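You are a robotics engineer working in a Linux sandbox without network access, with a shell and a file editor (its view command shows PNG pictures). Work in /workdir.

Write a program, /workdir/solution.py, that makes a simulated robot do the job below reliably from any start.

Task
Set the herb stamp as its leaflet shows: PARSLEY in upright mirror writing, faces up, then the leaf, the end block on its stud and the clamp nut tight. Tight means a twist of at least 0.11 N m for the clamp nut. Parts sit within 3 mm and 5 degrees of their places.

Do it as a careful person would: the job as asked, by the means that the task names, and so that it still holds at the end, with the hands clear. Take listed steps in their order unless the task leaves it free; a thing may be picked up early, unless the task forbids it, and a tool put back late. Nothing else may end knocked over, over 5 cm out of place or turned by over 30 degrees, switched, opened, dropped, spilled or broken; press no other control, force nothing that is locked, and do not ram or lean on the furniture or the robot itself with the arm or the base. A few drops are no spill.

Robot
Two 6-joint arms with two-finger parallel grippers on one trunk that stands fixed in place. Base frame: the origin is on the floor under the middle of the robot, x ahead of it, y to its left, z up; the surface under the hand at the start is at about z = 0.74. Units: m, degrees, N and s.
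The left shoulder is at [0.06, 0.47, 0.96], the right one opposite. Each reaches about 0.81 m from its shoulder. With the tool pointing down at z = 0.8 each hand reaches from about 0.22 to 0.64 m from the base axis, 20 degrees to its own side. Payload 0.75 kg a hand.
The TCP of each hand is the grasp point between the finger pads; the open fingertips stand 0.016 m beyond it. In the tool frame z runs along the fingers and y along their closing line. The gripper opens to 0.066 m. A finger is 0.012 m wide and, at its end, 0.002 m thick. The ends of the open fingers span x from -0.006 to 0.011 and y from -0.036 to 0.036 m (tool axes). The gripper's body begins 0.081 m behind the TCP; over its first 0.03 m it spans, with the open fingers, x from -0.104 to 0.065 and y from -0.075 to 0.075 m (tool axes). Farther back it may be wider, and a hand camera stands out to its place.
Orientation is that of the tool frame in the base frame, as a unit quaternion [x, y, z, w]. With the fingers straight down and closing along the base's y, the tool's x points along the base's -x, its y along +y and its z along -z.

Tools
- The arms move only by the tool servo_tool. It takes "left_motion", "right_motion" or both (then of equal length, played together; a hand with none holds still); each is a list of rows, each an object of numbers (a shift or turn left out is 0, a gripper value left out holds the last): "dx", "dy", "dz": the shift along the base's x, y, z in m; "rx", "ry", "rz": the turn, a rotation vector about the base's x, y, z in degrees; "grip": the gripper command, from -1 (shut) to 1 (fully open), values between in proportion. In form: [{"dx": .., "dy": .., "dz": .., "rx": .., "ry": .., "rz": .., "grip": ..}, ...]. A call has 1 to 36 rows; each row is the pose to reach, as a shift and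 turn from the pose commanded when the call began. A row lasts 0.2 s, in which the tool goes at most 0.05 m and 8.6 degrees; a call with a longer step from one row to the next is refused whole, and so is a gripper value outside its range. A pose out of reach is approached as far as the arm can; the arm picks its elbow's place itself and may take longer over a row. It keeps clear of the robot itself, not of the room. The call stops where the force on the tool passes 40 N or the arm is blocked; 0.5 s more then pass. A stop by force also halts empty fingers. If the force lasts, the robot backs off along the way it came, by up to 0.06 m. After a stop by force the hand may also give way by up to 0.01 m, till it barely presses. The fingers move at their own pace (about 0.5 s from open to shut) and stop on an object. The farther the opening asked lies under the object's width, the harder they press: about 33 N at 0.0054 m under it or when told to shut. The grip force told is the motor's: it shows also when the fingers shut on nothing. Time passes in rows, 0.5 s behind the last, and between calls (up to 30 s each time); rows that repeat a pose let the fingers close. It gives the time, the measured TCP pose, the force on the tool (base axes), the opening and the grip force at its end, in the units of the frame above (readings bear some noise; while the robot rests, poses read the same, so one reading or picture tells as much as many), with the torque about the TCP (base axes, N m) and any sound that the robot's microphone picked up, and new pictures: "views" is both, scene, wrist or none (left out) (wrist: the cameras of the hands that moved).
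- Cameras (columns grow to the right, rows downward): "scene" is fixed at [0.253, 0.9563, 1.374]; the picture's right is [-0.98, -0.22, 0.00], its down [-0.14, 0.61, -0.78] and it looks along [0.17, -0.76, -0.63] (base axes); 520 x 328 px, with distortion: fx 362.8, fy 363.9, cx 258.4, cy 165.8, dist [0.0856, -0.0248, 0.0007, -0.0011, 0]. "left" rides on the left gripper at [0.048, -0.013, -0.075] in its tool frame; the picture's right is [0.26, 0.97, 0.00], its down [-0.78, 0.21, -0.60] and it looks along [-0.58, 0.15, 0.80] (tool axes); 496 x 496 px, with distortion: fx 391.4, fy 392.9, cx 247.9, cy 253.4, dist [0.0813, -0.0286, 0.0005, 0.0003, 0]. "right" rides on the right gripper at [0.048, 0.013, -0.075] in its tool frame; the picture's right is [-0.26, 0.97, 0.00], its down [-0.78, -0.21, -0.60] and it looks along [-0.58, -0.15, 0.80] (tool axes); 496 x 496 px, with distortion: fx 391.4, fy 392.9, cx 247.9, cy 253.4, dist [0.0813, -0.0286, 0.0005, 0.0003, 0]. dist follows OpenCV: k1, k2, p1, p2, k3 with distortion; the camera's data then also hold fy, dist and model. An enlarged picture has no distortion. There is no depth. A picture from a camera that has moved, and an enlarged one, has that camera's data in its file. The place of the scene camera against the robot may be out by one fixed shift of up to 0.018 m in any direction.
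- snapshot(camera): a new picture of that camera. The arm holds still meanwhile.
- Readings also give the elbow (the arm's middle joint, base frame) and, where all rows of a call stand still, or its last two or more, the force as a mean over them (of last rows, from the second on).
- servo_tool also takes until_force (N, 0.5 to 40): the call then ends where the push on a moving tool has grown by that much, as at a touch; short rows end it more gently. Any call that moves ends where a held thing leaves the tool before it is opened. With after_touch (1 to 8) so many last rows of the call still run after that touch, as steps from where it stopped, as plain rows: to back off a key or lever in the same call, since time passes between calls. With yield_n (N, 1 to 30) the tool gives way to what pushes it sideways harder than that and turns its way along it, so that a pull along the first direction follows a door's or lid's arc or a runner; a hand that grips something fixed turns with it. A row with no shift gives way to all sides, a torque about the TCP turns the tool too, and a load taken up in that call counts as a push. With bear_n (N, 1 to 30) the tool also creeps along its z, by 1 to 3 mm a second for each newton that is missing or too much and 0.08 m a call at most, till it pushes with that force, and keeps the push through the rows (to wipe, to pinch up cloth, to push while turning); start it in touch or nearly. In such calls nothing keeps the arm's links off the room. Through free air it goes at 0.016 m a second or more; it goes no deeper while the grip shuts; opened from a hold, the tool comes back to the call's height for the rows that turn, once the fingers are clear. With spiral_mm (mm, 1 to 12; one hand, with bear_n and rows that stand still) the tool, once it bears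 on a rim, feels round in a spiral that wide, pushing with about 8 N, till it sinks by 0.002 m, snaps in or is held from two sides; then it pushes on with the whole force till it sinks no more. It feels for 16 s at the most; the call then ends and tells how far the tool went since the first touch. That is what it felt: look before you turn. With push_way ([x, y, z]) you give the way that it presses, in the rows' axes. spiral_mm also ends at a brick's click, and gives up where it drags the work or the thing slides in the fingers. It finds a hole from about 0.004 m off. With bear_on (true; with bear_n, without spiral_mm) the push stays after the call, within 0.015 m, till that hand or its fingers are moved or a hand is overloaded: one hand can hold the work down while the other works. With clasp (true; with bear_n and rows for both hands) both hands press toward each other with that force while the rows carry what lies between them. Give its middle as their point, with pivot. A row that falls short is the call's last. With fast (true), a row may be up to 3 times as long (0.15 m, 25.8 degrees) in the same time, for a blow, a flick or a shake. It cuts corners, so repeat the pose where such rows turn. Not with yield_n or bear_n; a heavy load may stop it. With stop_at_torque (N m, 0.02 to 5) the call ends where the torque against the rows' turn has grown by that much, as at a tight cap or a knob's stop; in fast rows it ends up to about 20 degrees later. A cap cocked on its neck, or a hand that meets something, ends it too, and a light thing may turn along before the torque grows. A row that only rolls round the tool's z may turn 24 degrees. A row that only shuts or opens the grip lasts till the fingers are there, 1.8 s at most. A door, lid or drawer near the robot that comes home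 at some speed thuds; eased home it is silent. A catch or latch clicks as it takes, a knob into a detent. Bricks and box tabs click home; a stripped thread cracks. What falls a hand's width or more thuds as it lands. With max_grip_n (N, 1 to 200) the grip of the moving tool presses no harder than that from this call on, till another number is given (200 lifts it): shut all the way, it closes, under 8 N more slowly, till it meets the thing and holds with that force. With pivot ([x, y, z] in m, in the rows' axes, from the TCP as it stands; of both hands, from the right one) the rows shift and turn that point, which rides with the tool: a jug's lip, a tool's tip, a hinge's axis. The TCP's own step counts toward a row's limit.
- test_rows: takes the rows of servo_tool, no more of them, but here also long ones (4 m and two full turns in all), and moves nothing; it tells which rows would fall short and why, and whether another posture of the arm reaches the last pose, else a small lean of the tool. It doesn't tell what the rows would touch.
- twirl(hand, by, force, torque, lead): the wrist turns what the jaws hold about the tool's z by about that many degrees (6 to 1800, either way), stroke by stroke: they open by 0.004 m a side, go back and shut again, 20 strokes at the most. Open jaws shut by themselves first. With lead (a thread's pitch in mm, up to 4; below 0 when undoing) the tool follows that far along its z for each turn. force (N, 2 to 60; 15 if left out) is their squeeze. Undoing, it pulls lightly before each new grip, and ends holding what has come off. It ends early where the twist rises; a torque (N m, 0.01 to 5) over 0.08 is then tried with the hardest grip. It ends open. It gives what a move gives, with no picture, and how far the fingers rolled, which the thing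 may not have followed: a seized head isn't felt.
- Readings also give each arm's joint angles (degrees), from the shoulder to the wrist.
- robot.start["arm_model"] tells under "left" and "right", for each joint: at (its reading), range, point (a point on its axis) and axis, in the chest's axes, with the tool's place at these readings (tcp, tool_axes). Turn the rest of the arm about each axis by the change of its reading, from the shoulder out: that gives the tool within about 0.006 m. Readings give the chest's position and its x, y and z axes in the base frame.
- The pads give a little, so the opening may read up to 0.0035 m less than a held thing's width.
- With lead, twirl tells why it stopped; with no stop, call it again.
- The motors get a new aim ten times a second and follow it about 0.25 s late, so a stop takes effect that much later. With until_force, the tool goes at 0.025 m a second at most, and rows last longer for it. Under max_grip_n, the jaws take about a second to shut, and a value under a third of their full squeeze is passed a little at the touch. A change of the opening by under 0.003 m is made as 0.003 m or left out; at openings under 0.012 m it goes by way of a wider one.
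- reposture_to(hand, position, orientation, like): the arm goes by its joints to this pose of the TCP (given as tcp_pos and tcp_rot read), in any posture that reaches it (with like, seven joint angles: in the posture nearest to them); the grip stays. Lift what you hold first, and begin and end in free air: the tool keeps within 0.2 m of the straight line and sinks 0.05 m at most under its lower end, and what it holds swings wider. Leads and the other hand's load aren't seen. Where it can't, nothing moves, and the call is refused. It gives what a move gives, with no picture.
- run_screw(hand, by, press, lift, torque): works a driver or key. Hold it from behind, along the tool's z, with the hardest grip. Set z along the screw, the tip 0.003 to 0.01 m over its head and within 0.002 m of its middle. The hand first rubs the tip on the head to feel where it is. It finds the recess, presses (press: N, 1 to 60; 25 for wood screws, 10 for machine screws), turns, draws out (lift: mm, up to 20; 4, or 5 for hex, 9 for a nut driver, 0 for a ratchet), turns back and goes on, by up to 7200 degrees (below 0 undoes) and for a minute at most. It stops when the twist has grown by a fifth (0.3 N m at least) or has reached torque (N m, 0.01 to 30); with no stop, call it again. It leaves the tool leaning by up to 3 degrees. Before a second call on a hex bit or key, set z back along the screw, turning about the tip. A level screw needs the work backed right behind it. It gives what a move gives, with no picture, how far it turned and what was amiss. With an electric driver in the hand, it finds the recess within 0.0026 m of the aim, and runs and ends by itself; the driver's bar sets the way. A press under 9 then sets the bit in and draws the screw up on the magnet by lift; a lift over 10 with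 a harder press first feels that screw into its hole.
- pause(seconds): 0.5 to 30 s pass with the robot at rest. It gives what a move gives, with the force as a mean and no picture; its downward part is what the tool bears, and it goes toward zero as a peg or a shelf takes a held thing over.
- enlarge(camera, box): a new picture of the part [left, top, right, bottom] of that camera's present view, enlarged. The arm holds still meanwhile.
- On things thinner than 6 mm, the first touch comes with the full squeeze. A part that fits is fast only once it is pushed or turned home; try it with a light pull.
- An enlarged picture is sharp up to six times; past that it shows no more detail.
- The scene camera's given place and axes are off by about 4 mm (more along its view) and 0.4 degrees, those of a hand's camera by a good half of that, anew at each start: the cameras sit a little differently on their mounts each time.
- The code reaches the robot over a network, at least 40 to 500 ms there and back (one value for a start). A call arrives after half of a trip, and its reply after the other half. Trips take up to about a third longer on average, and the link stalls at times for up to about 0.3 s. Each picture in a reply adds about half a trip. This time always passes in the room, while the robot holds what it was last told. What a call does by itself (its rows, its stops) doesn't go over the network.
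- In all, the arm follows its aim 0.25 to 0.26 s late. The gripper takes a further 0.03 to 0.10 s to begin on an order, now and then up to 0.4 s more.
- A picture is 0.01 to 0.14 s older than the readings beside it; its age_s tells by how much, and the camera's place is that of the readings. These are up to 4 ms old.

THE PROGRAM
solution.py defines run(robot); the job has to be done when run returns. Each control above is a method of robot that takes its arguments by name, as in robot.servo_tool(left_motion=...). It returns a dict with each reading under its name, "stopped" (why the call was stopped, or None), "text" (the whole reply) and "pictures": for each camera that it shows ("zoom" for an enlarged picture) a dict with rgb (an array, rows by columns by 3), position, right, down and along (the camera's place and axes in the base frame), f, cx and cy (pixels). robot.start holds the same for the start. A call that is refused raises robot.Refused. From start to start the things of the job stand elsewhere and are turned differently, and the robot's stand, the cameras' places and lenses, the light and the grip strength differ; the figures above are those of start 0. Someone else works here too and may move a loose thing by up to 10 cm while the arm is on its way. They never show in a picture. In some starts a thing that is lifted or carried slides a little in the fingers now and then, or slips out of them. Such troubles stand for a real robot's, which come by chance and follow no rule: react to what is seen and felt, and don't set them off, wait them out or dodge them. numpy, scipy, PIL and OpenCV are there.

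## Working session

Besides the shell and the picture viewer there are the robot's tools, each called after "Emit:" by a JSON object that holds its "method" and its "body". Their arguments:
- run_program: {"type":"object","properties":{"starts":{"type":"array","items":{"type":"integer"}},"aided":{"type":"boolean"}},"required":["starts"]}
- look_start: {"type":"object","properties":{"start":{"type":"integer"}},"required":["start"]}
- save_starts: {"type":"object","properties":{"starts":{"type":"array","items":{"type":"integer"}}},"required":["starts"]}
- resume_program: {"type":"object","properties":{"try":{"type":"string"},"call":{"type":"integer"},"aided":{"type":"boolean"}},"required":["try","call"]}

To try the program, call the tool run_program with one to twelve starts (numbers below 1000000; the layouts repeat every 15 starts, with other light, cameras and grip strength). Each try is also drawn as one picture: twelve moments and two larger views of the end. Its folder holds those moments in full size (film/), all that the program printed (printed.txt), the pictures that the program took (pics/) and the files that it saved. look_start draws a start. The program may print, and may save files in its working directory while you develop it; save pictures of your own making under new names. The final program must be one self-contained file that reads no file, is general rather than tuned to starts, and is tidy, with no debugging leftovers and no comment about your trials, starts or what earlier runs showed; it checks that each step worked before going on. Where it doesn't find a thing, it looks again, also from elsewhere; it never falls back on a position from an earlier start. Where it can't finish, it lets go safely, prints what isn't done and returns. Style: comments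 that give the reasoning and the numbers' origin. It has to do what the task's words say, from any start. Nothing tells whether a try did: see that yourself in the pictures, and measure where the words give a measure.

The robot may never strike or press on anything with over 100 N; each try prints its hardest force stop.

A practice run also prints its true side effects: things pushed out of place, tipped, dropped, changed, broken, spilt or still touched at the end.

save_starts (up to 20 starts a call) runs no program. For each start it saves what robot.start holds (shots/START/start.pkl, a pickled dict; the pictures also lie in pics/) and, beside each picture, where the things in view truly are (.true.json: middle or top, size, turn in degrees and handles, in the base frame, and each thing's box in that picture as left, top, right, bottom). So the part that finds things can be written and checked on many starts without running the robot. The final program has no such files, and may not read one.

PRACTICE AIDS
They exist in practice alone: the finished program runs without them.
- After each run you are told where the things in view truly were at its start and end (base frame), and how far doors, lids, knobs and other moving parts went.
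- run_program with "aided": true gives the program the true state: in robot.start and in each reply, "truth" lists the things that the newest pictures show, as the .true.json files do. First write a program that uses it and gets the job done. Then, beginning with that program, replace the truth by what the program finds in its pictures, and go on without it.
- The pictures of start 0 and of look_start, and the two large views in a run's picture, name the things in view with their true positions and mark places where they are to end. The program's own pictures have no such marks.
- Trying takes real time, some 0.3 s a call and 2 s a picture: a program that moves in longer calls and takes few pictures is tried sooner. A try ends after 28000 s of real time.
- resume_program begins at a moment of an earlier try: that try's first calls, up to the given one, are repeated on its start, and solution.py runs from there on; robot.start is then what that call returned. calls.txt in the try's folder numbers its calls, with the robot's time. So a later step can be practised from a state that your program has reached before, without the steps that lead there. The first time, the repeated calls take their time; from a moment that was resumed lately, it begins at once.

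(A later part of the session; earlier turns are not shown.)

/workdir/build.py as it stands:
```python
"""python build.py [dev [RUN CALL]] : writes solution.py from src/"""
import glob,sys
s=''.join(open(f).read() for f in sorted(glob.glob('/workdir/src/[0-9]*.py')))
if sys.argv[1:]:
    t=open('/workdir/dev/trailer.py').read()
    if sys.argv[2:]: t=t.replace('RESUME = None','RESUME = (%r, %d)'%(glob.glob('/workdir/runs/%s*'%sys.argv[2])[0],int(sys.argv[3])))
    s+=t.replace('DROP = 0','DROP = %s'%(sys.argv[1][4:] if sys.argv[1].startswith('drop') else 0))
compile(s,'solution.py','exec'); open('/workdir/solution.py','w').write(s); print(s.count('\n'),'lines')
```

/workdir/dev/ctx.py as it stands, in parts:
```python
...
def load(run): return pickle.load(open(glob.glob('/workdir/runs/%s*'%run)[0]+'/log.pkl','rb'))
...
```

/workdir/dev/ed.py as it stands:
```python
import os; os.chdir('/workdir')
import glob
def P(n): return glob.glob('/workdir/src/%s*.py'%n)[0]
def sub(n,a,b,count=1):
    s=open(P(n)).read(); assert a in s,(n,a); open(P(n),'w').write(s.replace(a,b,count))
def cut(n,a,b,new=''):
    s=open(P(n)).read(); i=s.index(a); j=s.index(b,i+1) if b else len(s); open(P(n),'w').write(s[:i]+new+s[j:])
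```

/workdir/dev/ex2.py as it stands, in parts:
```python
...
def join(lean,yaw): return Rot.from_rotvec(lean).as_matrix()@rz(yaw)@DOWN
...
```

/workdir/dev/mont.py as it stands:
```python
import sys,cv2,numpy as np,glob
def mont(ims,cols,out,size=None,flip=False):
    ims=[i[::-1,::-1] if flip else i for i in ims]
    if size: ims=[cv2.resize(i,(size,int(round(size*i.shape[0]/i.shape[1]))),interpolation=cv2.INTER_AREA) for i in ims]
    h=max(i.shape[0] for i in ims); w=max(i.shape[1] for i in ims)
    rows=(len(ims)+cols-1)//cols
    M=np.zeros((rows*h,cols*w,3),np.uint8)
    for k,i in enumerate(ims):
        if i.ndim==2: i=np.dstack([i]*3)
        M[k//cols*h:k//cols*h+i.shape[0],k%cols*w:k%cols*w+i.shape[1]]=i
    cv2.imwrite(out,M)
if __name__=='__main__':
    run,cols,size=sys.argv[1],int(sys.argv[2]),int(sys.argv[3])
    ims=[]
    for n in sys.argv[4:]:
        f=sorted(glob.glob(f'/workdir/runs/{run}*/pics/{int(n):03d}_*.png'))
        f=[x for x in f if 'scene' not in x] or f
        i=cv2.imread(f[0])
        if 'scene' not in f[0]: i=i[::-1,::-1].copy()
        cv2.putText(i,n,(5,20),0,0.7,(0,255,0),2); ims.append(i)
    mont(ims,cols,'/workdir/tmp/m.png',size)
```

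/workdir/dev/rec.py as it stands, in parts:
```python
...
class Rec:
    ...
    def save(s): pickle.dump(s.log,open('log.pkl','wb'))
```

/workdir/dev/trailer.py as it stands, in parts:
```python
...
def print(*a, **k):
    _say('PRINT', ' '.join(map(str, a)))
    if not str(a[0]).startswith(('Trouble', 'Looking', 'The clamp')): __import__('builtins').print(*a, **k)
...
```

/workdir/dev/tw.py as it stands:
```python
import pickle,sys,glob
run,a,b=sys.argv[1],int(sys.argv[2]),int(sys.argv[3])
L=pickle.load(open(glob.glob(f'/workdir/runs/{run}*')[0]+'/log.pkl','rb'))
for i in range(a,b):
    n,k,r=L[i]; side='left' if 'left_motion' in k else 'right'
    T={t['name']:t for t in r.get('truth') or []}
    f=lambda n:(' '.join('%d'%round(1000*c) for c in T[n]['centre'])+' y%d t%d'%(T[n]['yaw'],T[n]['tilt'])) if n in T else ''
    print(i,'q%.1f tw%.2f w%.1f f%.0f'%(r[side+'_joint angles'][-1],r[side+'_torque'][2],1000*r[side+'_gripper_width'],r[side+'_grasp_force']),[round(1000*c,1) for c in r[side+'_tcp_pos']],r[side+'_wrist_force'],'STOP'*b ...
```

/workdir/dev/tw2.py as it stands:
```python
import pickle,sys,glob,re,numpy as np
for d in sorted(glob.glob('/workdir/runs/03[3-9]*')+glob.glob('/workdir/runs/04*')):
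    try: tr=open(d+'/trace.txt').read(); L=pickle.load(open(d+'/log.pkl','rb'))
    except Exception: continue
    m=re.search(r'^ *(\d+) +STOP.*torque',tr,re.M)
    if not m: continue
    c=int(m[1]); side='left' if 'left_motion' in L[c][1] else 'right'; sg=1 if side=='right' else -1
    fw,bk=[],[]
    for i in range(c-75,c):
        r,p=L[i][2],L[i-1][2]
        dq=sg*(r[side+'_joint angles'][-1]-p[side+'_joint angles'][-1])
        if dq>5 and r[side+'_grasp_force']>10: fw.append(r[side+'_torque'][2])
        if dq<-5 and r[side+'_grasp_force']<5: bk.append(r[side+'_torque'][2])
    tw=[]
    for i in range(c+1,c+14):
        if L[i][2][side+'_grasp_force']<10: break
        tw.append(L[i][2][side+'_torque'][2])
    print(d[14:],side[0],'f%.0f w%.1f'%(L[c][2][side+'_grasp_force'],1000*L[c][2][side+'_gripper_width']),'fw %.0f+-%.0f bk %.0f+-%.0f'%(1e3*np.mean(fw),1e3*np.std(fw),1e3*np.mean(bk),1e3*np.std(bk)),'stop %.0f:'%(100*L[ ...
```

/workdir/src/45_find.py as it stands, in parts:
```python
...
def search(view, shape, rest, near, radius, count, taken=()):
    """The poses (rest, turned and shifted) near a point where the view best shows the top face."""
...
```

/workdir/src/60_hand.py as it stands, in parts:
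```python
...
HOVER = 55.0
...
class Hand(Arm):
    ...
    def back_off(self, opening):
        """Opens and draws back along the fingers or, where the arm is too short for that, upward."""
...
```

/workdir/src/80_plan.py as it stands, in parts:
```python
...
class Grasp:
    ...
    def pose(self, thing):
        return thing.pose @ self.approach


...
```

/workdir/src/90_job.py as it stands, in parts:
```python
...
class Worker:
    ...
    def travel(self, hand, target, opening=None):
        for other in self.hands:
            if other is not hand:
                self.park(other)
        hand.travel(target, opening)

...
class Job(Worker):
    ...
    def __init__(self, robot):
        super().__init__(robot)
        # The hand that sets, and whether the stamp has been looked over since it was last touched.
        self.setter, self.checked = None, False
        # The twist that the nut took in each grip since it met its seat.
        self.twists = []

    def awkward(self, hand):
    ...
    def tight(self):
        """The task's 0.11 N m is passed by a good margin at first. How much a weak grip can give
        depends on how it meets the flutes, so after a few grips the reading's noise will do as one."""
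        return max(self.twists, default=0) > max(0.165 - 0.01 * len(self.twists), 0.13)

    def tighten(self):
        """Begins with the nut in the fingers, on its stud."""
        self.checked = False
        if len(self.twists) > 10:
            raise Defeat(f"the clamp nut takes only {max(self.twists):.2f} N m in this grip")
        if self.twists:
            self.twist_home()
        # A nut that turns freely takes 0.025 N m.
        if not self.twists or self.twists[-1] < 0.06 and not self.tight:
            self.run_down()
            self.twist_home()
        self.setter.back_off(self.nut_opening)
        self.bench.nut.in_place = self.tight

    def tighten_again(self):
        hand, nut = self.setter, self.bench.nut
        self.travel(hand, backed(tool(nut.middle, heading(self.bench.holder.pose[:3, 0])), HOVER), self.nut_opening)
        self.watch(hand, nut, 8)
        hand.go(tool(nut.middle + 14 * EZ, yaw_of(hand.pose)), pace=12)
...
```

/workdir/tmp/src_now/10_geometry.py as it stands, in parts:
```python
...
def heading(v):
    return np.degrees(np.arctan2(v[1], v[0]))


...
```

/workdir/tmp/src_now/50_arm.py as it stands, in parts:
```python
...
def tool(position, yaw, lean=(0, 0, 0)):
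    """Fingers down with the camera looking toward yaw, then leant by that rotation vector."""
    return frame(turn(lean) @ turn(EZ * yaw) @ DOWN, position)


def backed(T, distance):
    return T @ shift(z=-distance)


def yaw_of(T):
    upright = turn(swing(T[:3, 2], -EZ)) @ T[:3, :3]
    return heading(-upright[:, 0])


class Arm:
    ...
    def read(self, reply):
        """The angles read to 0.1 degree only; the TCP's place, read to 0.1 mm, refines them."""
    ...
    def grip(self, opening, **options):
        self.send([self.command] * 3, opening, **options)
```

```bash
cd /workdir; cd dev; python tw2.py 2>&1 | tail -22 | cut -c1-220; cd ..; grep -n "twist_home\|tighten\|grip_nut" runs/042_start210/trace.txt | tail -8;  grep -n "twist_home\|tighten\|grip_nut" runs/042_start215/trace.txt | tail -8
```

```text
039_start171 l f33 w24.8 fw 56+-33 bk -33+-21 stop -25: 18 21 23 17 18 16 -3 13 20 17 21 22 27
039_start173 l f33 w24.3 fw 62+-22 bk -24+-22 stop -9: 30 28
039_start180 l f20 w24.6 fw 41+-31 bk -23+-23 stop -4: 18 22 22 13 21 21 21 17 23 15 4 10 13
040_start172 r f24 w24.4 fw 80+-25 bk -29+-20 stop -12: 9 17 22 18 20 22 16 20 1 4 4 6 8
040_start179 l f32 w24.9 fw 31+-27 bk -27+-28 stop -15: 15 18 14 17 22 23
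041_start201 l f22 w24.6 fw 56+-21 bk -37+-15 stop -7: 21 28 25 27
041_start202 r f32 w24.1 fw 79+-35 bk -30+-24 stop -29: 13 23 29 29
041_start203 l f33 w24.5 fw 54+-19 bk -26+-20 stop -13: 26 29 33
041_start204 r f31 w24.1 fw 64+-21 bk -24+-15 stop -26: 12 19 26 30
041_start205 r f22 w25.1 fw 55+-22 bk -31+-23 stop -11: 18 24 18 22 19 19
041_start206 l f25 w25.0 fw 51+-23 bk -38+-17 stop -20: 19 17 22 20 17 15 17 15 6 8 7 10 12
041_start207 r f33 w24.1 fw 59+-21 bk -31+-23 stop -26: 18 21 25 27
041_start208 l f33 w24.8 fw 55+-18 bk -46+-15 stop -23: 25 37 30
042_start209 l f33 w24.7 fw 45+-25 bk -33+-23 stop -10: 20 29 22
042_start210 l f22 w24.8 fw 60+-16 bk -28+-33 stop -14: 11 11 13 9 8 7 8 11 8 18 13 17 16
042_start211 l f28 w24.6 fw 57+-30 bk -27+-28 stop -17: 29 32 28
042_start212 r f22 w24.6 fw 50+-22 bk -28+-20 stop -15: 14 21 18 21 16 8 -1 8 9 -1 3 8 9
042_start213 l f23 w24.7 fw 60+-17 bk -41+-21 stop -5: 22 25 20 24 25 17 6 5 6 6 13 9 16
042_start214 l f33 w24.3 fw 55+-17 bk -37+-18 stop -7: 30 37 37
042_start215 l f33 w25.0 fw 56+-29 bk -37+-25 stop -14: 14 15 16 16 13 16 13 12 9 -8 8 18 18
043_start212 r f22 w24.6 fw 49+-22 bk -28+-20 stop -15: 20 15 18 15 21 22 14
044_start213 l f23 w24.7 fw 61+-18 bk -41+-21 stop -13: 20 25 25 21
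675: 306   grip_nut
683: 316   grip_nut
691: 326   grip_nut
698: 335   grip_nut
705: 344   grip_nut
712: 353   grip_nut
719: 362   grip_nut
725: 365   twist_home 0.06
696: 339   grip_nut
704: 349   grip_nut
711: 358   grip_nut
718: 367   grip_nut
725: 376   grip_nut
732: 385   grip_nut
739: 394   grip_nut
745: 397   twist_home 0.06
```

```bash
cd /workdir; python build.py dev 042_start210 363
```

```text
2412 lines
```

Emit:
{"method": "resume_program", "body": {"try": "042_start210", "call": 363, "aided": true}}

```text
start 210: the program ran to its end; ended at 994 s after 17 calls; force stops 0; side effects: none; picture: runs/045_start210/film.png
truly, at the start (base frame, m): stamp holder middle [0.312, 0.168, 0.758], turned -68.0 degrees; letter e block middle [0.596, 0.322, 0.755], turned 114.0 degrees; letter s block middle [0.563, 0.14, 0.755], turned 133.0 degrees; letter a block middle [0.551, 0.321, 0.755], turned -51.0 degrees; letter p block middle [0.635, 0.215, 0.762], turned -150.0 degrees; leaf block middle [0.503, 0.616, 0.755], turned -22.0 degrees; letter y block middle [0.432, 0.089, 0.755], turned 146.0 degrees; letter r block middle [0.49, 0.275, 0.755], turned 113.0 degrees; letter l block middle [0.538, 0.21, 0.755], turned -138.0 degrees; end block middle [0.482, 0.178, 0.748], turned 108.0 degrees; clamp nut middle [0.496, -0.024, 0.746], turned -22.0 degrees; thumb nut middle [0.444, -0.12, 0.747], turned -90.0 degrees; thumb nut middle [0.514, -0.11, 0.747], turned -90.0 degrees; press screw middle [0.619, -0.11, 0.776], turned -90.0 degrees; bridge bar middle [0.439, -0.255, 0.746], turned -87.0 degrees; screw holder middle [0.619, -0.11, 0.757], turned -90.0 degrees
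truly, at the end (base frame, m): stamp holder middle [0.319, 0.162, 0.758], turned -68.0 degrees; letter e block middle [0.319, 0.163, 0.763], turned -68.0 degrees; letter s block middle [0.332, 0.131, 0.763], turned -68.0 degrees; letter a block middle [0.344, 0.1, 0.763], turned -68.0 degrees; letter p block middle [0.351, 0.084, 0.763], turned -68.0 degrees; leaf block middle [0.307, 0.195, 0.763], turned -68.0 degrees; letter y block middle [0.313, 0.179, 0.763], turned -68.0 degrees; letter r block middle [0.338, 0.115, 0.763], turned -68.0 degrees; letter l block middle [0.325, 0.147, 0.763], turned -68.0 degrees; end block middle [0.293, 0.229, 0.756], turned -69.0 degrees; clamp nut middle [0.289, 0.239, 0.77], turned -97.0 degrees; square die middle [0.464, -0.57, 0.747], turned -90.0 degrees; letter f block middle [0.487, 0.513, 0.763], turned -90.0 degrees; clover die middle [0.459, -0.49, 0.747], turned -90.0 degrees; ribbon die middle [0.449, -0.41, 0.747], turned -90.0 degrees; letter t block middle [0.539, 0.429, 0.763], turned -90.0 degrees
The stamp is set, and the clamp nut took a twist of 0.23 N m.
calls 381 sim 993 real 95 cpu 75
```

```bash
cd /workdir/dev; python tw.py 045_start210 360 374 2>/dev/null; cd ..; python build.py dev 042_start215 395
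```

```text
360 q-4.4 tw-0.01 w38.0 f0 [285.4, 233.4, 785.9] [0.7, -0.3, -0.4]  | 288 239 771 y-6 t0 | 319 162 758 y-68 t0
361 q153.5 tw0.01 w38.0 f0 [284.5, 234.1, 786.0] [-0.4, 0.6, -1.0]  | 288 239 771 y-6 t0 | 319 162 758 y-68 t0
362 q161.5 tw-0.03 w38.0 f0 [285.6, 233.2, 786.4] [1.0, -1.3, -0.2]  | 288 239 771 y-6 t0 | 319 162 758 y-68 t0
363 q161.5 tw-0.05 w38.0 f0 [285.6, 233.3, 786.4] [1.3, -1.2, -0.5]  | 288 239 771 y-6 t0 | 319 162 758 y-68 t0
364 q161.5 tw0.03 w25.2 f22 [285.5, 233.2, 787.3] [0.0, 1.1, -0.5]  | 288 239 771 y-6 t0 | 319 162 758 y-68 t0
365 q57.0 tw-0.16 w24.4 f22 [284.5, 233.7, 787.1] [1.1, 1.0, -0.2] STOP | 288 239 770 y-94 t0 | 319 162 758 y-68 t0
366 q56.6 tw0.09 w24.4 f22 [284.6, 233.7, 787.2] [0.4, 0.6, 0.0]  | 288 239 770 y-94 t0 | 319 162 758 y-68 t0
367 q56.1 tw0.16 w24.4 f22 [284.7, 233.7, 787.2] [-1.1, -0.5, 1.3]  | 288 239 770 y-95 t0 | 319 162 758 y-68 t0
368 q54.5 tw0.23 w24.4 f21 [284.8, 233.8, 787.2] [-0.7, -0.4, 0.2]  | 288 239 770 y-95 t0 | 319 162 758 y-68 t0
369 q52.2 tw0.14 w24.4 f22 [284.7, 233.8, 787.2] [-0.9, -0.4, 0.1]  | 288 239 770 y-95 t0 | 319 162 758 y-68 t0
370 q51.2 tw0.27 w24.4 f22 [284.7, 233.8, 787.2] [-0.4, 0.3, 0.3]  | 289 239 770 y-96 t0 | 319 162 758 y-68 t0
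371 q49.8 tw0.26 w24.4 f22 [284.7, 233.8, 787.2] [0.2, 0.0, -0.4]  | 289 239 770 y-97 t0 | 319 162 758 y-68 t0
372 q48.5 tw0.26 w24.4 f23 [284.4, 233.8, 787.2] [-1.6, 0.6, -0.8]  | 289 239 770 y-97 t0 | 319 162 758 y-68 t0
373 q47.3 tw0.01 w37.6 f0 [283.8, 233.8, 787.4] [-1.5, 1.0, 0.7]  | 289 239 770 y-97 t0 | 319 162 758 y-68 t0
2412 lines
```

Emit:
{"method": "resume_program", "body": {"try": "042_start215", "call": 395, "aided": true}}

```text
start 215: the program ran to its end; ended at 1113 s after 47 calls; force stops 0; side effects: none; picture: runs/046_start215/film.png
truly, at the start (base frame, m): stamp holder middle [0.545, -0.002, 0.758], turned -95.0 degrees; letter e block middle [0.343, 0.355, 0.755], turned -5.0 degrees; letter s block middle [0.333, 0.13, 0.755], turned -160.0 degrees; letter a block middle [0.681, 0.263, 0.755], turned -127.0 degrees; letter p block middle [0.518, 0.226, 0.755], turned -151.0 degrees; leaf block middle [0.447, 0.036, 0.755], turned 129.0 degrees; letter y block middle [0.347, 0.178, 0.755], turned 163.0 degrees; letter r block middle [0.417, 0.351, 0.755], turned 3.0 degrees; letter l block middle [0.581, 0.153, 0.748], turned 35.0 degrees; end block middle [0.395, 0.293, 0.748], turned -36.0 degrees; clamp nut middle [0.487, -0.136, 0.746], turned -166.0 degrees; letter t block middle [0.539, 0.329, 0.763], turned -90.0 degrees; letter f block middle [0.487, 0.413, 0.763], turned -90.0 degrees; letter board middle [0.539, 0.35, 0.746], turned -90.0 degrees; letter v block middle [0.591, 0.287, 0.763], turned -90.0 degrees; letter b block middle [0.591, 0.371, 0.763], turned -90.0 degrees
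truly, at the end (base frame, m): stamp holder middle [0.447, 0.13, 0.758], turned -107.0 degrees; letter e block middle [0.447, 0.13, 0.763], turned -107.0 degrees; letter s block middle [0.437, 0.098, 0.763], turned -107.0 degrees; letter a block middle [0.428, 0.065, 0.763], turned -107.0 degrees; letter p block middle [0.423, 0.049, 0.763], turned -107.0 degrees; leaf block middle [0.457, 0.163, 0.763], turned -107.0 degrees; letter y block middle [0.452, 0.147, 0.763], turned -107.0 degrees; letter r block middle [0.433, 0.081, 0.763], turned -107.0 degrees; letter l block middle [0.442, 0.114, 0.763], turned -107.0 degrees; end block middle [0.467, 0.198, 0.756], turned -107.0 degrees; clamp nut middle [0.471, 0.209, 0.77], turned 76.0 degrees; clover die middle [0.459, -0.59, 0.747], turned -90.0 degrees; square die middle [0.464, -0.67, 0.747], turned -90.0 degrees; piston middle [0.541, -0.555, 0.753], turned -90.0 degrees; letter f block middle [0.487, 0.413, 0.763], turned -90.0 degrees; clay slug middle [0.629, -0.615, 0.767], turned -90.0 degrees
The stamp is set, and the clamp nut took a twist of 0.14 N m.
calls 443 sim 1113 real 129 cpu 95
```

```bash
cd /workdir/dev; python tw.py 046_start215 392 436 2>/dev/null; grep -n "PRINT" ../runs/046_start215/trace.txt
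```

```text
392 q-4.3 tw-0.05 w37.8 f0 [469.2, 213.6, 785.9] [-1.2, 0.4, -0.4]  | 470 209 771 y-139 t0 | 446 129 758 y-106 t0
393 q153.7 tw-0.03 w37.8 f0 [470.6, 212.9, 786.1] [2.0, -0.7, 0.3]  | 470 209 771 y-139 t0 | 446 129 758 y-106 t0
394 q161.3 tw-0.03 w37.8 f0 [469.6, 212.9, 786.5] [-0.2, 0.2, -0.6]  | 470 209 771 y-139 t0 | 446 129 758 y-106 t0
395 q161.3 tw-0.01 w37.8 f0 [469.7, 212.9, 786.5] [-1.5, -0.3, -0.8]  | 470 209 771 y-139 t0 | 446 129 758 y-106 t0
396 q161.6 tw-0.04 w25.0 f33 [470.5, 212.8, 788.0] [-1.0, 0.6, 0.0]  | 470 209 771 y-139 t0 | 447 130 758 y-107 t0
397 q21.2 tw-0.17 w25.0 f33 [470.5, 212.9, 787.5] [0.1, 0.7, 0.6] STOP | 471 209 770 y81 t0 | 447 130 758 y-107 t0
398 q20.8 tw0.11 w25.0 f33 [470.5, 212.9, 787.5] [0.2, 0.2, 0.5]  | 471 209 770 y81 t0 | 447 130 758 y-107 t0
399 q19.3 tw0.16 w25.0 f33 [470.5, 212.9, 787.5] [0.2, -0.6, 0.3]  | 471 209 770 y79 t0 | 447 130 758 y-107 t0
400 q17.9 tw0.20 w25.0 f33 [470.5, 212.9, 787.5] [-1.1, -0.5, 0.0]  | 471 209 770 y78 t0 | 447 130 758 y-107 t0
401 q16.4 tw0.15 w25.0 f33 [470.5, 212.9, 787.5] [-0.5, 0.3, 1.1]  | 471 209 770 y77 t0 | 447 130 758 y-107 t0
402 q14.8 tw0.18 w25.0 f33 [470.6, 212.9, 787.5] [-0.1, -0.3, -0.1]  | 471 209 770 y77 t0 | 447 130 758 y-107 t0
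403 q13.3 tw0.14 w25.0 f33 [470.6, 212.9, 787.5] [0.2, -0.5, -0.1]  | 471 209 770 y77 t0 | 447 130 758 y-107 t0
404 q11.7 tw0.11 w24.6 f33 [470.6, 213.0, 787.5] [0.0, 0.3, 0.4]  | 471 209 770 y77 t0 | 447 130 758 y-107 t0
405 q11.5 tw0.00 w37.8 f0 [470.6, 212.9, 787.5] [0.0, -0.5, 0.6]  | 471 209 770 y77 t0 | 447 130 758 y-107 t0
406 q12.2 tw0.00 w37.8 f0 [474.8, 209.0, 851.7] [1.8, -1.1, -0.8]  | 471 209 770 y77 t0 | 447 130 758 y-107 t0
407 q-31.5 tw-0.01 w44.2 f0 [258.4, -595.6, 981.2] [-0.6, -0.4, -0.8]  | 471 209 770 y77 t0 | 447 130 758 y-107 t0
408 q-72.0 tw-0.02 w65.6 f0 [460.3, 185.9, 846.9] [-1.4, 1.3, -1.1]  | 471 209 770 y77 t0 | 447 130 758 y-107 t0
409 q-72.0 tw0.00 w65.6 f0 [460.4, 185.8, 847.0] [-1.7, 0.9, -0.7]  | 471 209 770 y77 t0 | 447 130 758 y-107 t0
410 q-75.6 tw-0.01 w37.8 f0 [469.9, 211.8, 827.9] [0.2, -0.7, 0.1]  | 471 209 770 y77 t0 | 447 130 758 y-107 t0
411 q-75.6 tw0.00 w37.8 f0 [469.9, 211.8, 827.9] [0.6, -0.8, -0.5]  | 471 209 770 y77 t0 | 447 130 758 y-107 t0
412 q-75.9 tw0.01 w37.8 f0 [471.3, 213.2, 786.2] [0.6, 0.0, -0.4]  | 471 209 770 y77 t0 | 447 130 758 y-107 t0
413 q-75.9 tw0.02 w37.8 f0 [471.2, 213.2, 786.2] [0.3, -0.5, 0.6]  | 471 209 770 y77 t0 | 447 130 758 y-107 t0
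414 q-75.6 tw0.01 w37.8 f0 [470.1, 210.1, 788.1] [2.1, -1.4, -0.9]  | 471 209 770 y77 t0 | 447 130 758 y-107 t0
415 q-76.1 tw-0.05 w37.8 f0 [469.6, 214.0, 787.6] [-0.8, -0.8, -1.0]  | 471 209 770 y77 t0 | 447 130 758 y-107 t0
416 q-76.0 tw-0.01 w37.8 f0 [469.1, 213.0, 787.8] [-2.1, 1.6, 0.1]  | 471 209 770 y77 t0 | 447 130 758 y-107 t0
417 q-76.0 tw-0.01 w25.0 f33 [469.6, 213.0, 788.1] [-1.3, 0.5, -0.1]  | 470 209 771 y77 t1 | 446 130 758 y-107 t1
418 q-76.7 tw0.10 w25.0 f33 [470.2, 212.7, 788.2] [-0.8, 0.1, -0.4]  | 470 209 770 y77 t0 | 447 130 758 y-107 t0
419 q-78.1 tw0.15 w24.6 f33 [470.2, 212.6, 788.2] [-1.1, 0.9, 0.6]  | 470 209 770 y77 t0 | 447 130 758 y-107 t0
420 q-79.5 tw0.14 w24.6 f33 [470.2, 212.5, 788.2] [-1.3, 1.1, -0.2]  | 470 209 770 y77 t0 | 447 130 758 y-107 t0
421 q-80.9 tw0.12 w24.6 f33 [470.1, 212.4, 788.2] [-1.2, 0.5, 0.5]  | 470 209 770 y77 t0 | 447 130 758 y-107 t0
422 q-82.5 tw0.06 w24.6 f33 [470.1, 212.2, 788.2] [-1.5, 1.3, 0.6]  | 470 209 770 y77 t0 | 447 130 758 y-107 t0
423 q-82.8 tw0.05 w38.4 f0 [470.1, 212.3, 788.3] [-1.6, 0.9, -0.8]  | 470 209 770 y77 t0 | 447 130 758 y-107 t0
424 q-82.7 tw-0.01 w38.4 f0 [469.7, 212.7, 841.9] [0.4, 0.0, -0.6]  | 470 209 770 y77 t0 | 447 130 758 y-107 t0
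425 q-72.5 tw0.00 w65.9 f0 [460.4, 184.9, 847.9] [0.1, -1.2, 0.0]  | 470 209 770 y77 t0 | 447 130 758 y-107 t0
426 q-72.6 tw0.01 w65.9 f0 [461.0, 184.3, 848.0] [1.4, -1.4, 0.3]  | 470 209 770 y77 t0 | 447 130 758 y-107 t0
427 q-75.7 tw-0.01 w38.1 f0 [470.8, 212.3, 826.5] [0.4, -1.5, -0.6]  | 470 209 770 y77 t0 | 447 130 758 y-107 t0
428 q-75.7 tw-0.02 w38.1 f0 [471.6, 212.0, 826.0] [2.7, -1.7, -0.4]  | 470 209 770 y77 t0 | 447 130 758 y-107 t0
429 q-75.7 tw0.03 w38.1 f0 [471.1, 212.6, 786.5] [-0.4, 0.6, -0.4]  | 470 209 770 y77 t0 | 447 130 758 y-107 t0
430 q-75.7 tw0.03 w38.1 f0 [471.1, 212.6, 786.5] [0.1, 0.8, 1.1]  | 470 209 770 y77 t0 | 447 130 758 y-107 t0
431 q-75.7 tw0.00 w25.0 f33 [470.7, 212.7, 786.5] [-0.4, -0.3, 0.6]  | 471 209 770 y77 t0 | 447 130 758 y-107 t0
432 q-76.7 tw0.18 w25.0 f32 [470.7, 212.7, 786.5] [-0.2, -0.1, 1.1]  | 471 209 770 y77 t0 | 447 130 758 y-107 t0
433 q-78.3 tw0.13 w25.0 f33 [470.7, 212.7, 786.5] [-0.5, -0.2, -0.3]  | 471 209 770 y76 t0 | 447 130 758 y-107 t0
434 q-79.9 tw0.13 w24.6 f33 [470.7, 212.8, 786.5] [0.1, -1.4, 0.8]  | 471 209 770 y76 t0 | 447 130 758 y-107 t0
435 q-81.5 tw0.10 w24.6 f33 [470.7, 212.8, 786.5] [1.1, -0.9, -0.2]  | 471 209 770 y76 t0 | 447 130 758 y-107 t0
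338: 190   PRINT Looking for the L
857: 439 PRINT The stamp is set, and the clamp nut took a twist of 0.14 N m.
861: 442 PRINT calls 443 sim 1113 real 129 cpu 95
```

```bash
cd /workdir/dev; cat tw2.py; cat ctx.py | head -40; cat tw.py
```

```text
import pickle,sys,glob,re,numpy as np
for d in sorted(glob.glob('/workdir/runs/03[3-9]*')+glob.glob('/workdir/runs/04*')):
    try: tr=open(d+'/trace.txt').read(); L=pickle.load(open(d+'/log.pkl','rb'))
    except Exception: continue
    m=re.search(r'^ *(\d+) +STOP.*torque',tr,re.M)
    if not m: continue
    c=int(m[1]); side='left' if 'left_motion' in L[c][1] else 'right'; sg=1 if side=='right' else -1
    fw,bk=[],[]
    for i in range(c-75,c):
        r,p=L[i][2],L[i-1][2]
        dq=sg*(r[side+'_joint angles'][-1]-p[side+'_joint angles'][-1])
        if dq>5 and r[side+'_grasp_force']>10: fw.append(r[side+'_torque'][2])
        if dq<-5 and r[side+'_grasp_force']<5: bk.append(r[side+'_torque'][2])
    tw=[]
    for i in range(c+1,c+14):
        if L[i][2][side+'_grasp_force']<10: break
        tw.append(L[i][2][side+'_torque'][2])
    print(d[14:],side[0],'f%.0f w%.1f'%(L[c][2][side+'_grasp_force'],1000*L[c][2][side+'_gripper_width']),'fw %.0f+-%.0f bk %.0f+-%.0f'%(1e3*np.mean(fw),1e3*np.std(fw),1e3*np.mean(bk),1e3*np.std(bk)),'stop %.0f:'%(100*L[c][2][side+'_torque'][2]),' '.join('%.0f'%(100*t) for t in tw))
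"""helpers: replay a run up to a call, keeping the job and all views"""
import glob,sys,pickle,os,io,contextlib
sys.path.insert(0,'/workdir/dev')
exec(compile(''.join(open(f).read() for f in sorted(glob.glob('/workdir/src/[0-9]*.py')))+open('/workdir/dev/trailer.py').read(),'/workdir/solution.py','exec'))
from mont import mont
from builtins import print as say
def load(run): return pickle.load(open(glob.glob('/workdir/runs/%s*'%run)[0]+'/log.pkl','rb'))
class Fake:
    Refused=RuntimeError
    def __init__(s,start): s.start=start
def shots_of(L,hands):
    out={}
    for i,(n,k,r) in enumerate(L):
        for h in hands:
            if n=='servo_tool' and h.side in r.get('pictures',{}):
                h.read(r); rgb=r['pictures'][h.side]['rgb'].astype(np.float32)
                out[i]=(h,(np.clip(cv2.remap(rgb,*h.straighten,cv2.INTER_CUBIC),0,255),h.joints,h.opening))
    return out
def prepared(run):
    """job with calibrated hands, and a function for the view of each call"""
    L=load(run); _D.update(out=open(os.devnull,'w'),dir='/workdir/tmp/re'); _D['rec']=type('R',(),dict(log=[0],truth={}))()
    job=Job(Fake(L[0][2])); S=shots_of(L,job.hands); f='/workdir/tmp/cal_%s.pkl'%run
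    first=[i for i in S if S[i][0].forward(S[i][1][1])[2,3]>940]; first=[i for k,i in enumerate(first) if i==sorted(S)[k]]
    if os.path.exists(f):
        for h,v in zip(job.hands,pickle.load(open(f,'rb'))): h.mount,h.gains,h.offsets=v
    else:
        for h in job.hands: h.calibrate_camera([S[i][1] for i in first if S[i][0] is h])
        job.calibrate([S[i] for i in first]); pickle.dump([(h.mount,h.gains,h.offsets) for h in job.hands],open(f,'wb'))
    return job,L,first,lambda i:S[i][0].develop(S[i][1])
def truth_at(L,i):
    T={}
    for n,k,r in L[:i+1]:
        for t in r.get('truth') or []: T[t['name']]=t
    return T
def drawn(view,fit,tag='',screens=()):
    _overlay(view,fit,screens,'x'); im=cv2.imread('/workdir/tmp/re/fits/x.jpg'); cv2.putText(im,tag,(4,50),0,0.9,(0,255,255),2); return im
fmt=_fmt; D=_D
import pickle,sys,glob
run,a,b=sys.argv[1],int(sys.argv[2]),int(sys.argv[3])
L=pickle.load(open(glob.glob(f'/workdir/runs/{run}*')[0]+'/log.pkl','rb'))
for i in range(a,b):
    n,k,r=L[i]; side='left' if 'left_motion' in k else 'right'
    T={t['name']:t for t in r.get('truth') or []}
    f=lambda n:(' '.join('%d'%round(1000*c) for c in T[n]['centre'])+' y%d t%d'%(T[n]['yaw'],T[n]['tilt'])) if n in T else ''
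    print(i,'q%.1f tw%.2f w%.1f f%.0f'%(r[side+'_joint angles'][-1],r[side+'_torque'][2],1000*r[side+'_gripper_width'],r[side+'_grasp_force']),[round(1000*c,1) for c in r[side+'_tcp_pos']],r[side+'_wrist_force'],'STOP'*bool(r['stopped']),'|',f('clamp nut'),'|',f('stamp holder'))
```

```bash
cd /workdir/dev; cat > tw3.py <<'E'
import pickle,sys,glob,re,numpy as np
from scipy.spatial.transform import Rotation as Ro
import matplotlib
E
python -c "import matplotlib" ; cat > tw3.py <<'E'
# twist (net, per N of grip) against the grip's phase on the nut
import pickle,sys,glob,re,numpy as np,cv2
from scipy.spatial.transform import Rotation as Ro
rows=[]
for d in sorted(glob.glob('/workdir/runs/03[3-9]*')+glob.glob('/workdir/runs/04*')):
    try: tr=open(d+'/trace.txt').read(); L=pickle.load(open(d+'/log.pkl','rb'))
    except Exception: continue
    m=re.search(r'^ *(\d+) +STOP.*torque',tr,re.M)
    if not m: continue
    c=int(m[1]); side='left' if 'left_motion' in L[c][1] else 'right'
    # calibrated yaw - read yaw from the trace's grip lines
    g=[x for x in re.finditer(r'^ *(\d+) +grip .*\|y(-?[\d.]+) l',tr,re.M) if int(x[1])<c][-1]
    ry=lambda r:(lambda R:np.degrees(np.arctan2(-R[1,0],-R[0,0])))(Ro.from_quat(r[side+'_tcp_rot']).as_matrix())
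    off=float(g[2])-ry(L[int(g[1])][2])
    out=[]
    for i in range(c+1,len(L)-1):
        n,k,r=L[i]
        if side+'_grasp_force' not in r or r[side+'_grasp_force']<10 or side+'_motion' not in k: continue
        T={t['name']:t for t in r.get('truth') or []}
        if 'clamp nut' not in T: continue
        ph=(T['clamp nut']['yaw']-ry(r)-off)
        f=r[side+'_grasp_force']; rows.append((ph,r[side+'_torque'][2]-0.035,f,1000*r[side+'_gripper_width'],i-c))
        out.append('%.0f:%.0f'%(ph%30,100*rows[-1][1]))
    print(d[14:],'f%.0f'%f,' '.join(out[:14]))
R=np.array(rows); R=R[(R[:,4]>2)&(R[:,3]>23)]
for per in (15,18,20,22.5,24,30,36,45,60):
    ph=np.radians(R[:,0]*360/per); A=np.c_[np.ones(len(R)),np.cos(ph),np.sin(ph),np.cos(2*ph),np.sin(2*ph)]
    print(per,[round(float(np.std(y-A@np.linalg.lstsq(A,y,rcond=None)[0])/np.std(y)),2) for y in (R[:,1]/R[:,2],R[:,3])])
np.save('/workdir/tmp/tw3.npy',R)
E
python tw3.py
```

```text
033_start149 f23 30:10 1:4 3:4 3:5 5:4 6:4 8:-1 9:-8 11:5 12:6 14:10 15:10 17:5 18:18
033_start151 f23 19:20 20:20 22:18 22:20 23:20 25:22 26:12 28:16 29:11 30:12 2:6 3:8 4:10 6:8
033_start152 f29 15:12 16:14 16:20 17:16 17:20 17:20 19:20 19:22 21:26
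033_start153 f29 16:22 17:26 18:31
033_start154 f24 12:11 14:16 15:16 15:18 17:24 19:18 18:24 20:22
033_start155 f33 25:8 24:16 25:11 24:14 25:16 24:22 24:22 26:26 26:22 28:22 29:24 1:12 3:6 4:6
036_start163 f32 26:18 26:18 26:22 27:16 28:22 29:18 0:12 2:16 3:16 5:14 6:-1 8:4 17:0 17:-26
036_start165 f33 22:14 22:18 22:24 23:30 25:26
039_start170 f24 25:10 25:12 26:12 27:12 28:14 29:10 1:6 3:4 4:10 6:0 7:-2 9:2 10:0 12:2
039_start171 f33 1:14 2:18 3:20 5:14 6:14 7:12 10:-6 11:10 11:16 13:14 14:18 16:18 16:24 16:31
039_start173 f33 19:26 19:25
039_start180 f20 18:14 18:18 19:18 20:10 21:18 23:18 23:18 25:14 26:20 28:12 0:0 1:6 3:10 4:8
040_start172 f24 17:5 19:14 20:18 21:14 22:16 23:18 24:12 26:16 27:-2 29:0 1:0 2:2 4:4 5:6
040_start179 f33 25:12 25:14 25:11 26:14 25:18 26:20
041_start201 f22 19:18 20:25 21:22 23:24
041_start202 f34 14:10 16:20 17:26 17:26
041_start203 f33 18:22 19:26 20:30
041_start204 f32 14:8 15:16 15:22 16:26
041_start205 f22 25:14 26:20 28:14 28:18 30:16 1:16
041_start206 f25 25:16 27:14 28:18 29:16 1:14 2:12 3:14 4:12 6:2 7:4 9:4 10:6 11:8 13:10
041_start207 f33 16:14 15:18 17:22 17:24
041_start208 f33 25:22 25:34 27:26
042_start209 f33 24:16 25:26 25:18
042_start210 f22 1:8 3:8 4:10 6:5 7:4 9:4 11:4 12:8 13:4 14:14 14:10 15:14 15:12 16:18
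042_start211 f28 21:26 21:29 22:25
042_start212 f22 18:11 18:18 19:14 21:18 22:12 24:4 25:-5 26:4 28:5 29:-5 1:-1 1:4 2:5 4:4
042_start213 f16 22:18 22:22 24:16 25:20 25:22 27:14 29:2 0:2 1:2 3:2 4:10 6:5 7:12 8:8
042_start214 f33 21:26 21:34 22:34
042_start215 f33 1:11 1:12 2:12 2:12 4:10 5:12 6:10 8:8 10:5 12:-12 13:4 14:14 14:14 16:18
043_start212 f22 15:16 17:12 17:14 18:12 20:18 21:18 23:11
044_start213 f23 22:16 22:22 23:22 24:18
045_start210 f23 15:5 15:12 17:20 18:11 19:24 19:22 20:22
046_start215 f33 1:8 1:12 1:16 2:12 3:14 5:11 6:8 4:-5 5:6 6:12 8:11 9:8 11:2 4:-4
15 [0.99, 0.99]
18 [1.0, 0.99]
20 [0.97, 0.98]
22.5 [0.99, 0.98]
24 [0.99, 0.98]
30 [0.89, 0.91]
36 [1.0, 0.98]
45 [0.98, 0.98]
60 [0.88, 0.86]Traceback (most recent call last):
  File "<string>", line 1, in <module>
    import matplotlib
ModuleNotFoundError: No module named 'matplotlib'
```

```bash
cd /workdir/dev; cat > _e.py <<'E'
from ed import *
sub('90','''        # The twist that the nut took in each grip since it met its seat.
        self.twists = []
''','''        # The twist that the nut took in each grip since it met its seat, and the yaw for the next grip.
        self.twists, self.next_yaw = [], 0.0
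''')
sub('90','''        """The task's 0.11 N m is passed by a good margin at first. How much a weak grip can give
        depends on how it meets the flutes, so after a few grips the reading's noise will do as one."""
''','''        """The aim is to pass the task's 0.11 N m by a good margin. If the grip is too weak for
        that in several tries, the reading's noise will do as a margin."""
''')
sub('90','''        self.setter.back_off(self.nut_opening)
        self.bench.nut.in_place = self.tight

    def tighten_again(self):
        hand, nut = self.setter, self.bench.nut
        self.travel(hand, backed(tool(nut.middle, heading(self.bench.holder.pose[:3, 0])), HOVER), self.nut_opening)
''','''        # The nut has twelve flutes, and the fingers hold twice as well before a ridge as behind it.
        # They have slipped by some 7 degrees, so the next grip is half a flute on from this one.
        self.next_yaw = yaw_of(self.setter.pose) - 8
        self.setter.back_off(self.nut_opening)
        self.bench.nut.in_place = self.tight

    def tighten_again(self):
        hand, nut = self.setter, self.bench.nut
        yaw = self.next_yaw + 30 * round((heading(self.bench.holder.pose[:3, 0]) - self.next_yaw) / 30)
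        self.travel(hand, backed(tool(nut.middle, yaw), HOVER), self.nut_opening)
''')
E
python _e.py; cd ..; python build.py dev 042_start215 395
```

```text
2416 lines
```

Emit:
{"method": "resume_program", "body": {"try": "042_start215", "call": 395, "aided": true}}

```text
start 215: the program ran to its end; ended at 1088 s after 32 calls; force stops 0; side effects: none; picture: runs/047_start215/film.png
truly, at the start (base frame, m): stamp holder middle [0.545, -0.002, 0.758], turned -95.0 degrees; letter e block middle [0.343, 0.355, 0.755], turned -5.0 degrees; letter s block middle [0.333, 0.13, 0.755], turned -160.0 degrees; letter a block middle [0.681, 0.263, 0.755], turned -127.0 degrees; letter p block middle [0.518, 0.226, 0.755], turned -151.0 degrees; leaf block middle [0.447, 0.036, 0.755], turned 129.0 degrees; letter y block middle [0.347, 0.178, 0.755], turned 163.0 degrees; letter r block middle [0.417, 0.351, 0.755], turned 3.0 degrees; letter l block middle [0.581, 0.153, 0.748], turned 35.0 degrees; end block middle [0.395, 0.293, 0.748], turned -36.0 degrees; clamp nut middle [0.487, -0.136, 0.746], turned -166.0 degrees; letter t block middle [0.539, 0.329, 0.763], turned -90.0 degrees; letter f block middle [0.487, 0.413, 0.763], turned -90.0 degrees; letter board middle [0.539, 0.35, 0.746], turned -90.0 degrees; letter v block middle [0.591, 0.287, 0.763], turned -90.0 degrees; letter b block middle [0.591, 0.371, 0.763], turned -90.0 degrees
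truly, at the end (base frame, m): stamp holder middle [0.447, 0.13, 0.758], turned -107.0 degrees; letter e block middle [0.447, 0.13, 0.763], turned -107.0 degrees; letter s block middle [0.437, 0.098, 0.763], turned -107.0 degrees; letter a block middle [0.428, 0.065, 0.763], turned -107.0 degrees; letter p block middle [0.423, 0.049, 0.763], turned -107.0 degrees; leaf block middle [0.457, 0.163, 0.763], turned -107.0 degrees; letter y block middle [0.452, 0.147, 0.763], turned -107.0 degrees; letter r block middle [0.432, 0.081, 0.763], turned -107.0 degrees; letter l block middle [0.442, 0.114, 0.763], turned -107.0 degrees; end block middle [0.467, 0.198, 0.756], turned -107.0 degrees; clamp nut middle [0.47, 0.209, 0.77], turned 73.0 degrees; clover die middle [0.459, -0.59, 0.747], turned -90.0 degrees; square die middle [0.464, -0.67, 0.747], turned -90.0 degrees; piston middle [0.541, -0.555, 0.753], turned -90.0 degrees; letter f block middle [0.487, 0.413, 0.763], turned -90.0 degrees; clay slug middle [0.629, -0.615, 0.767], turned -90.0 degrees
The stamp is set, and the clamp nut took a twist of 0.25 N m.
calls 428 sim 1088 real 135 cpu 107
```

```bash
cd /workdir; cp -r src snap/src_048; python build.py dev
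```

```text
2416 lines
```

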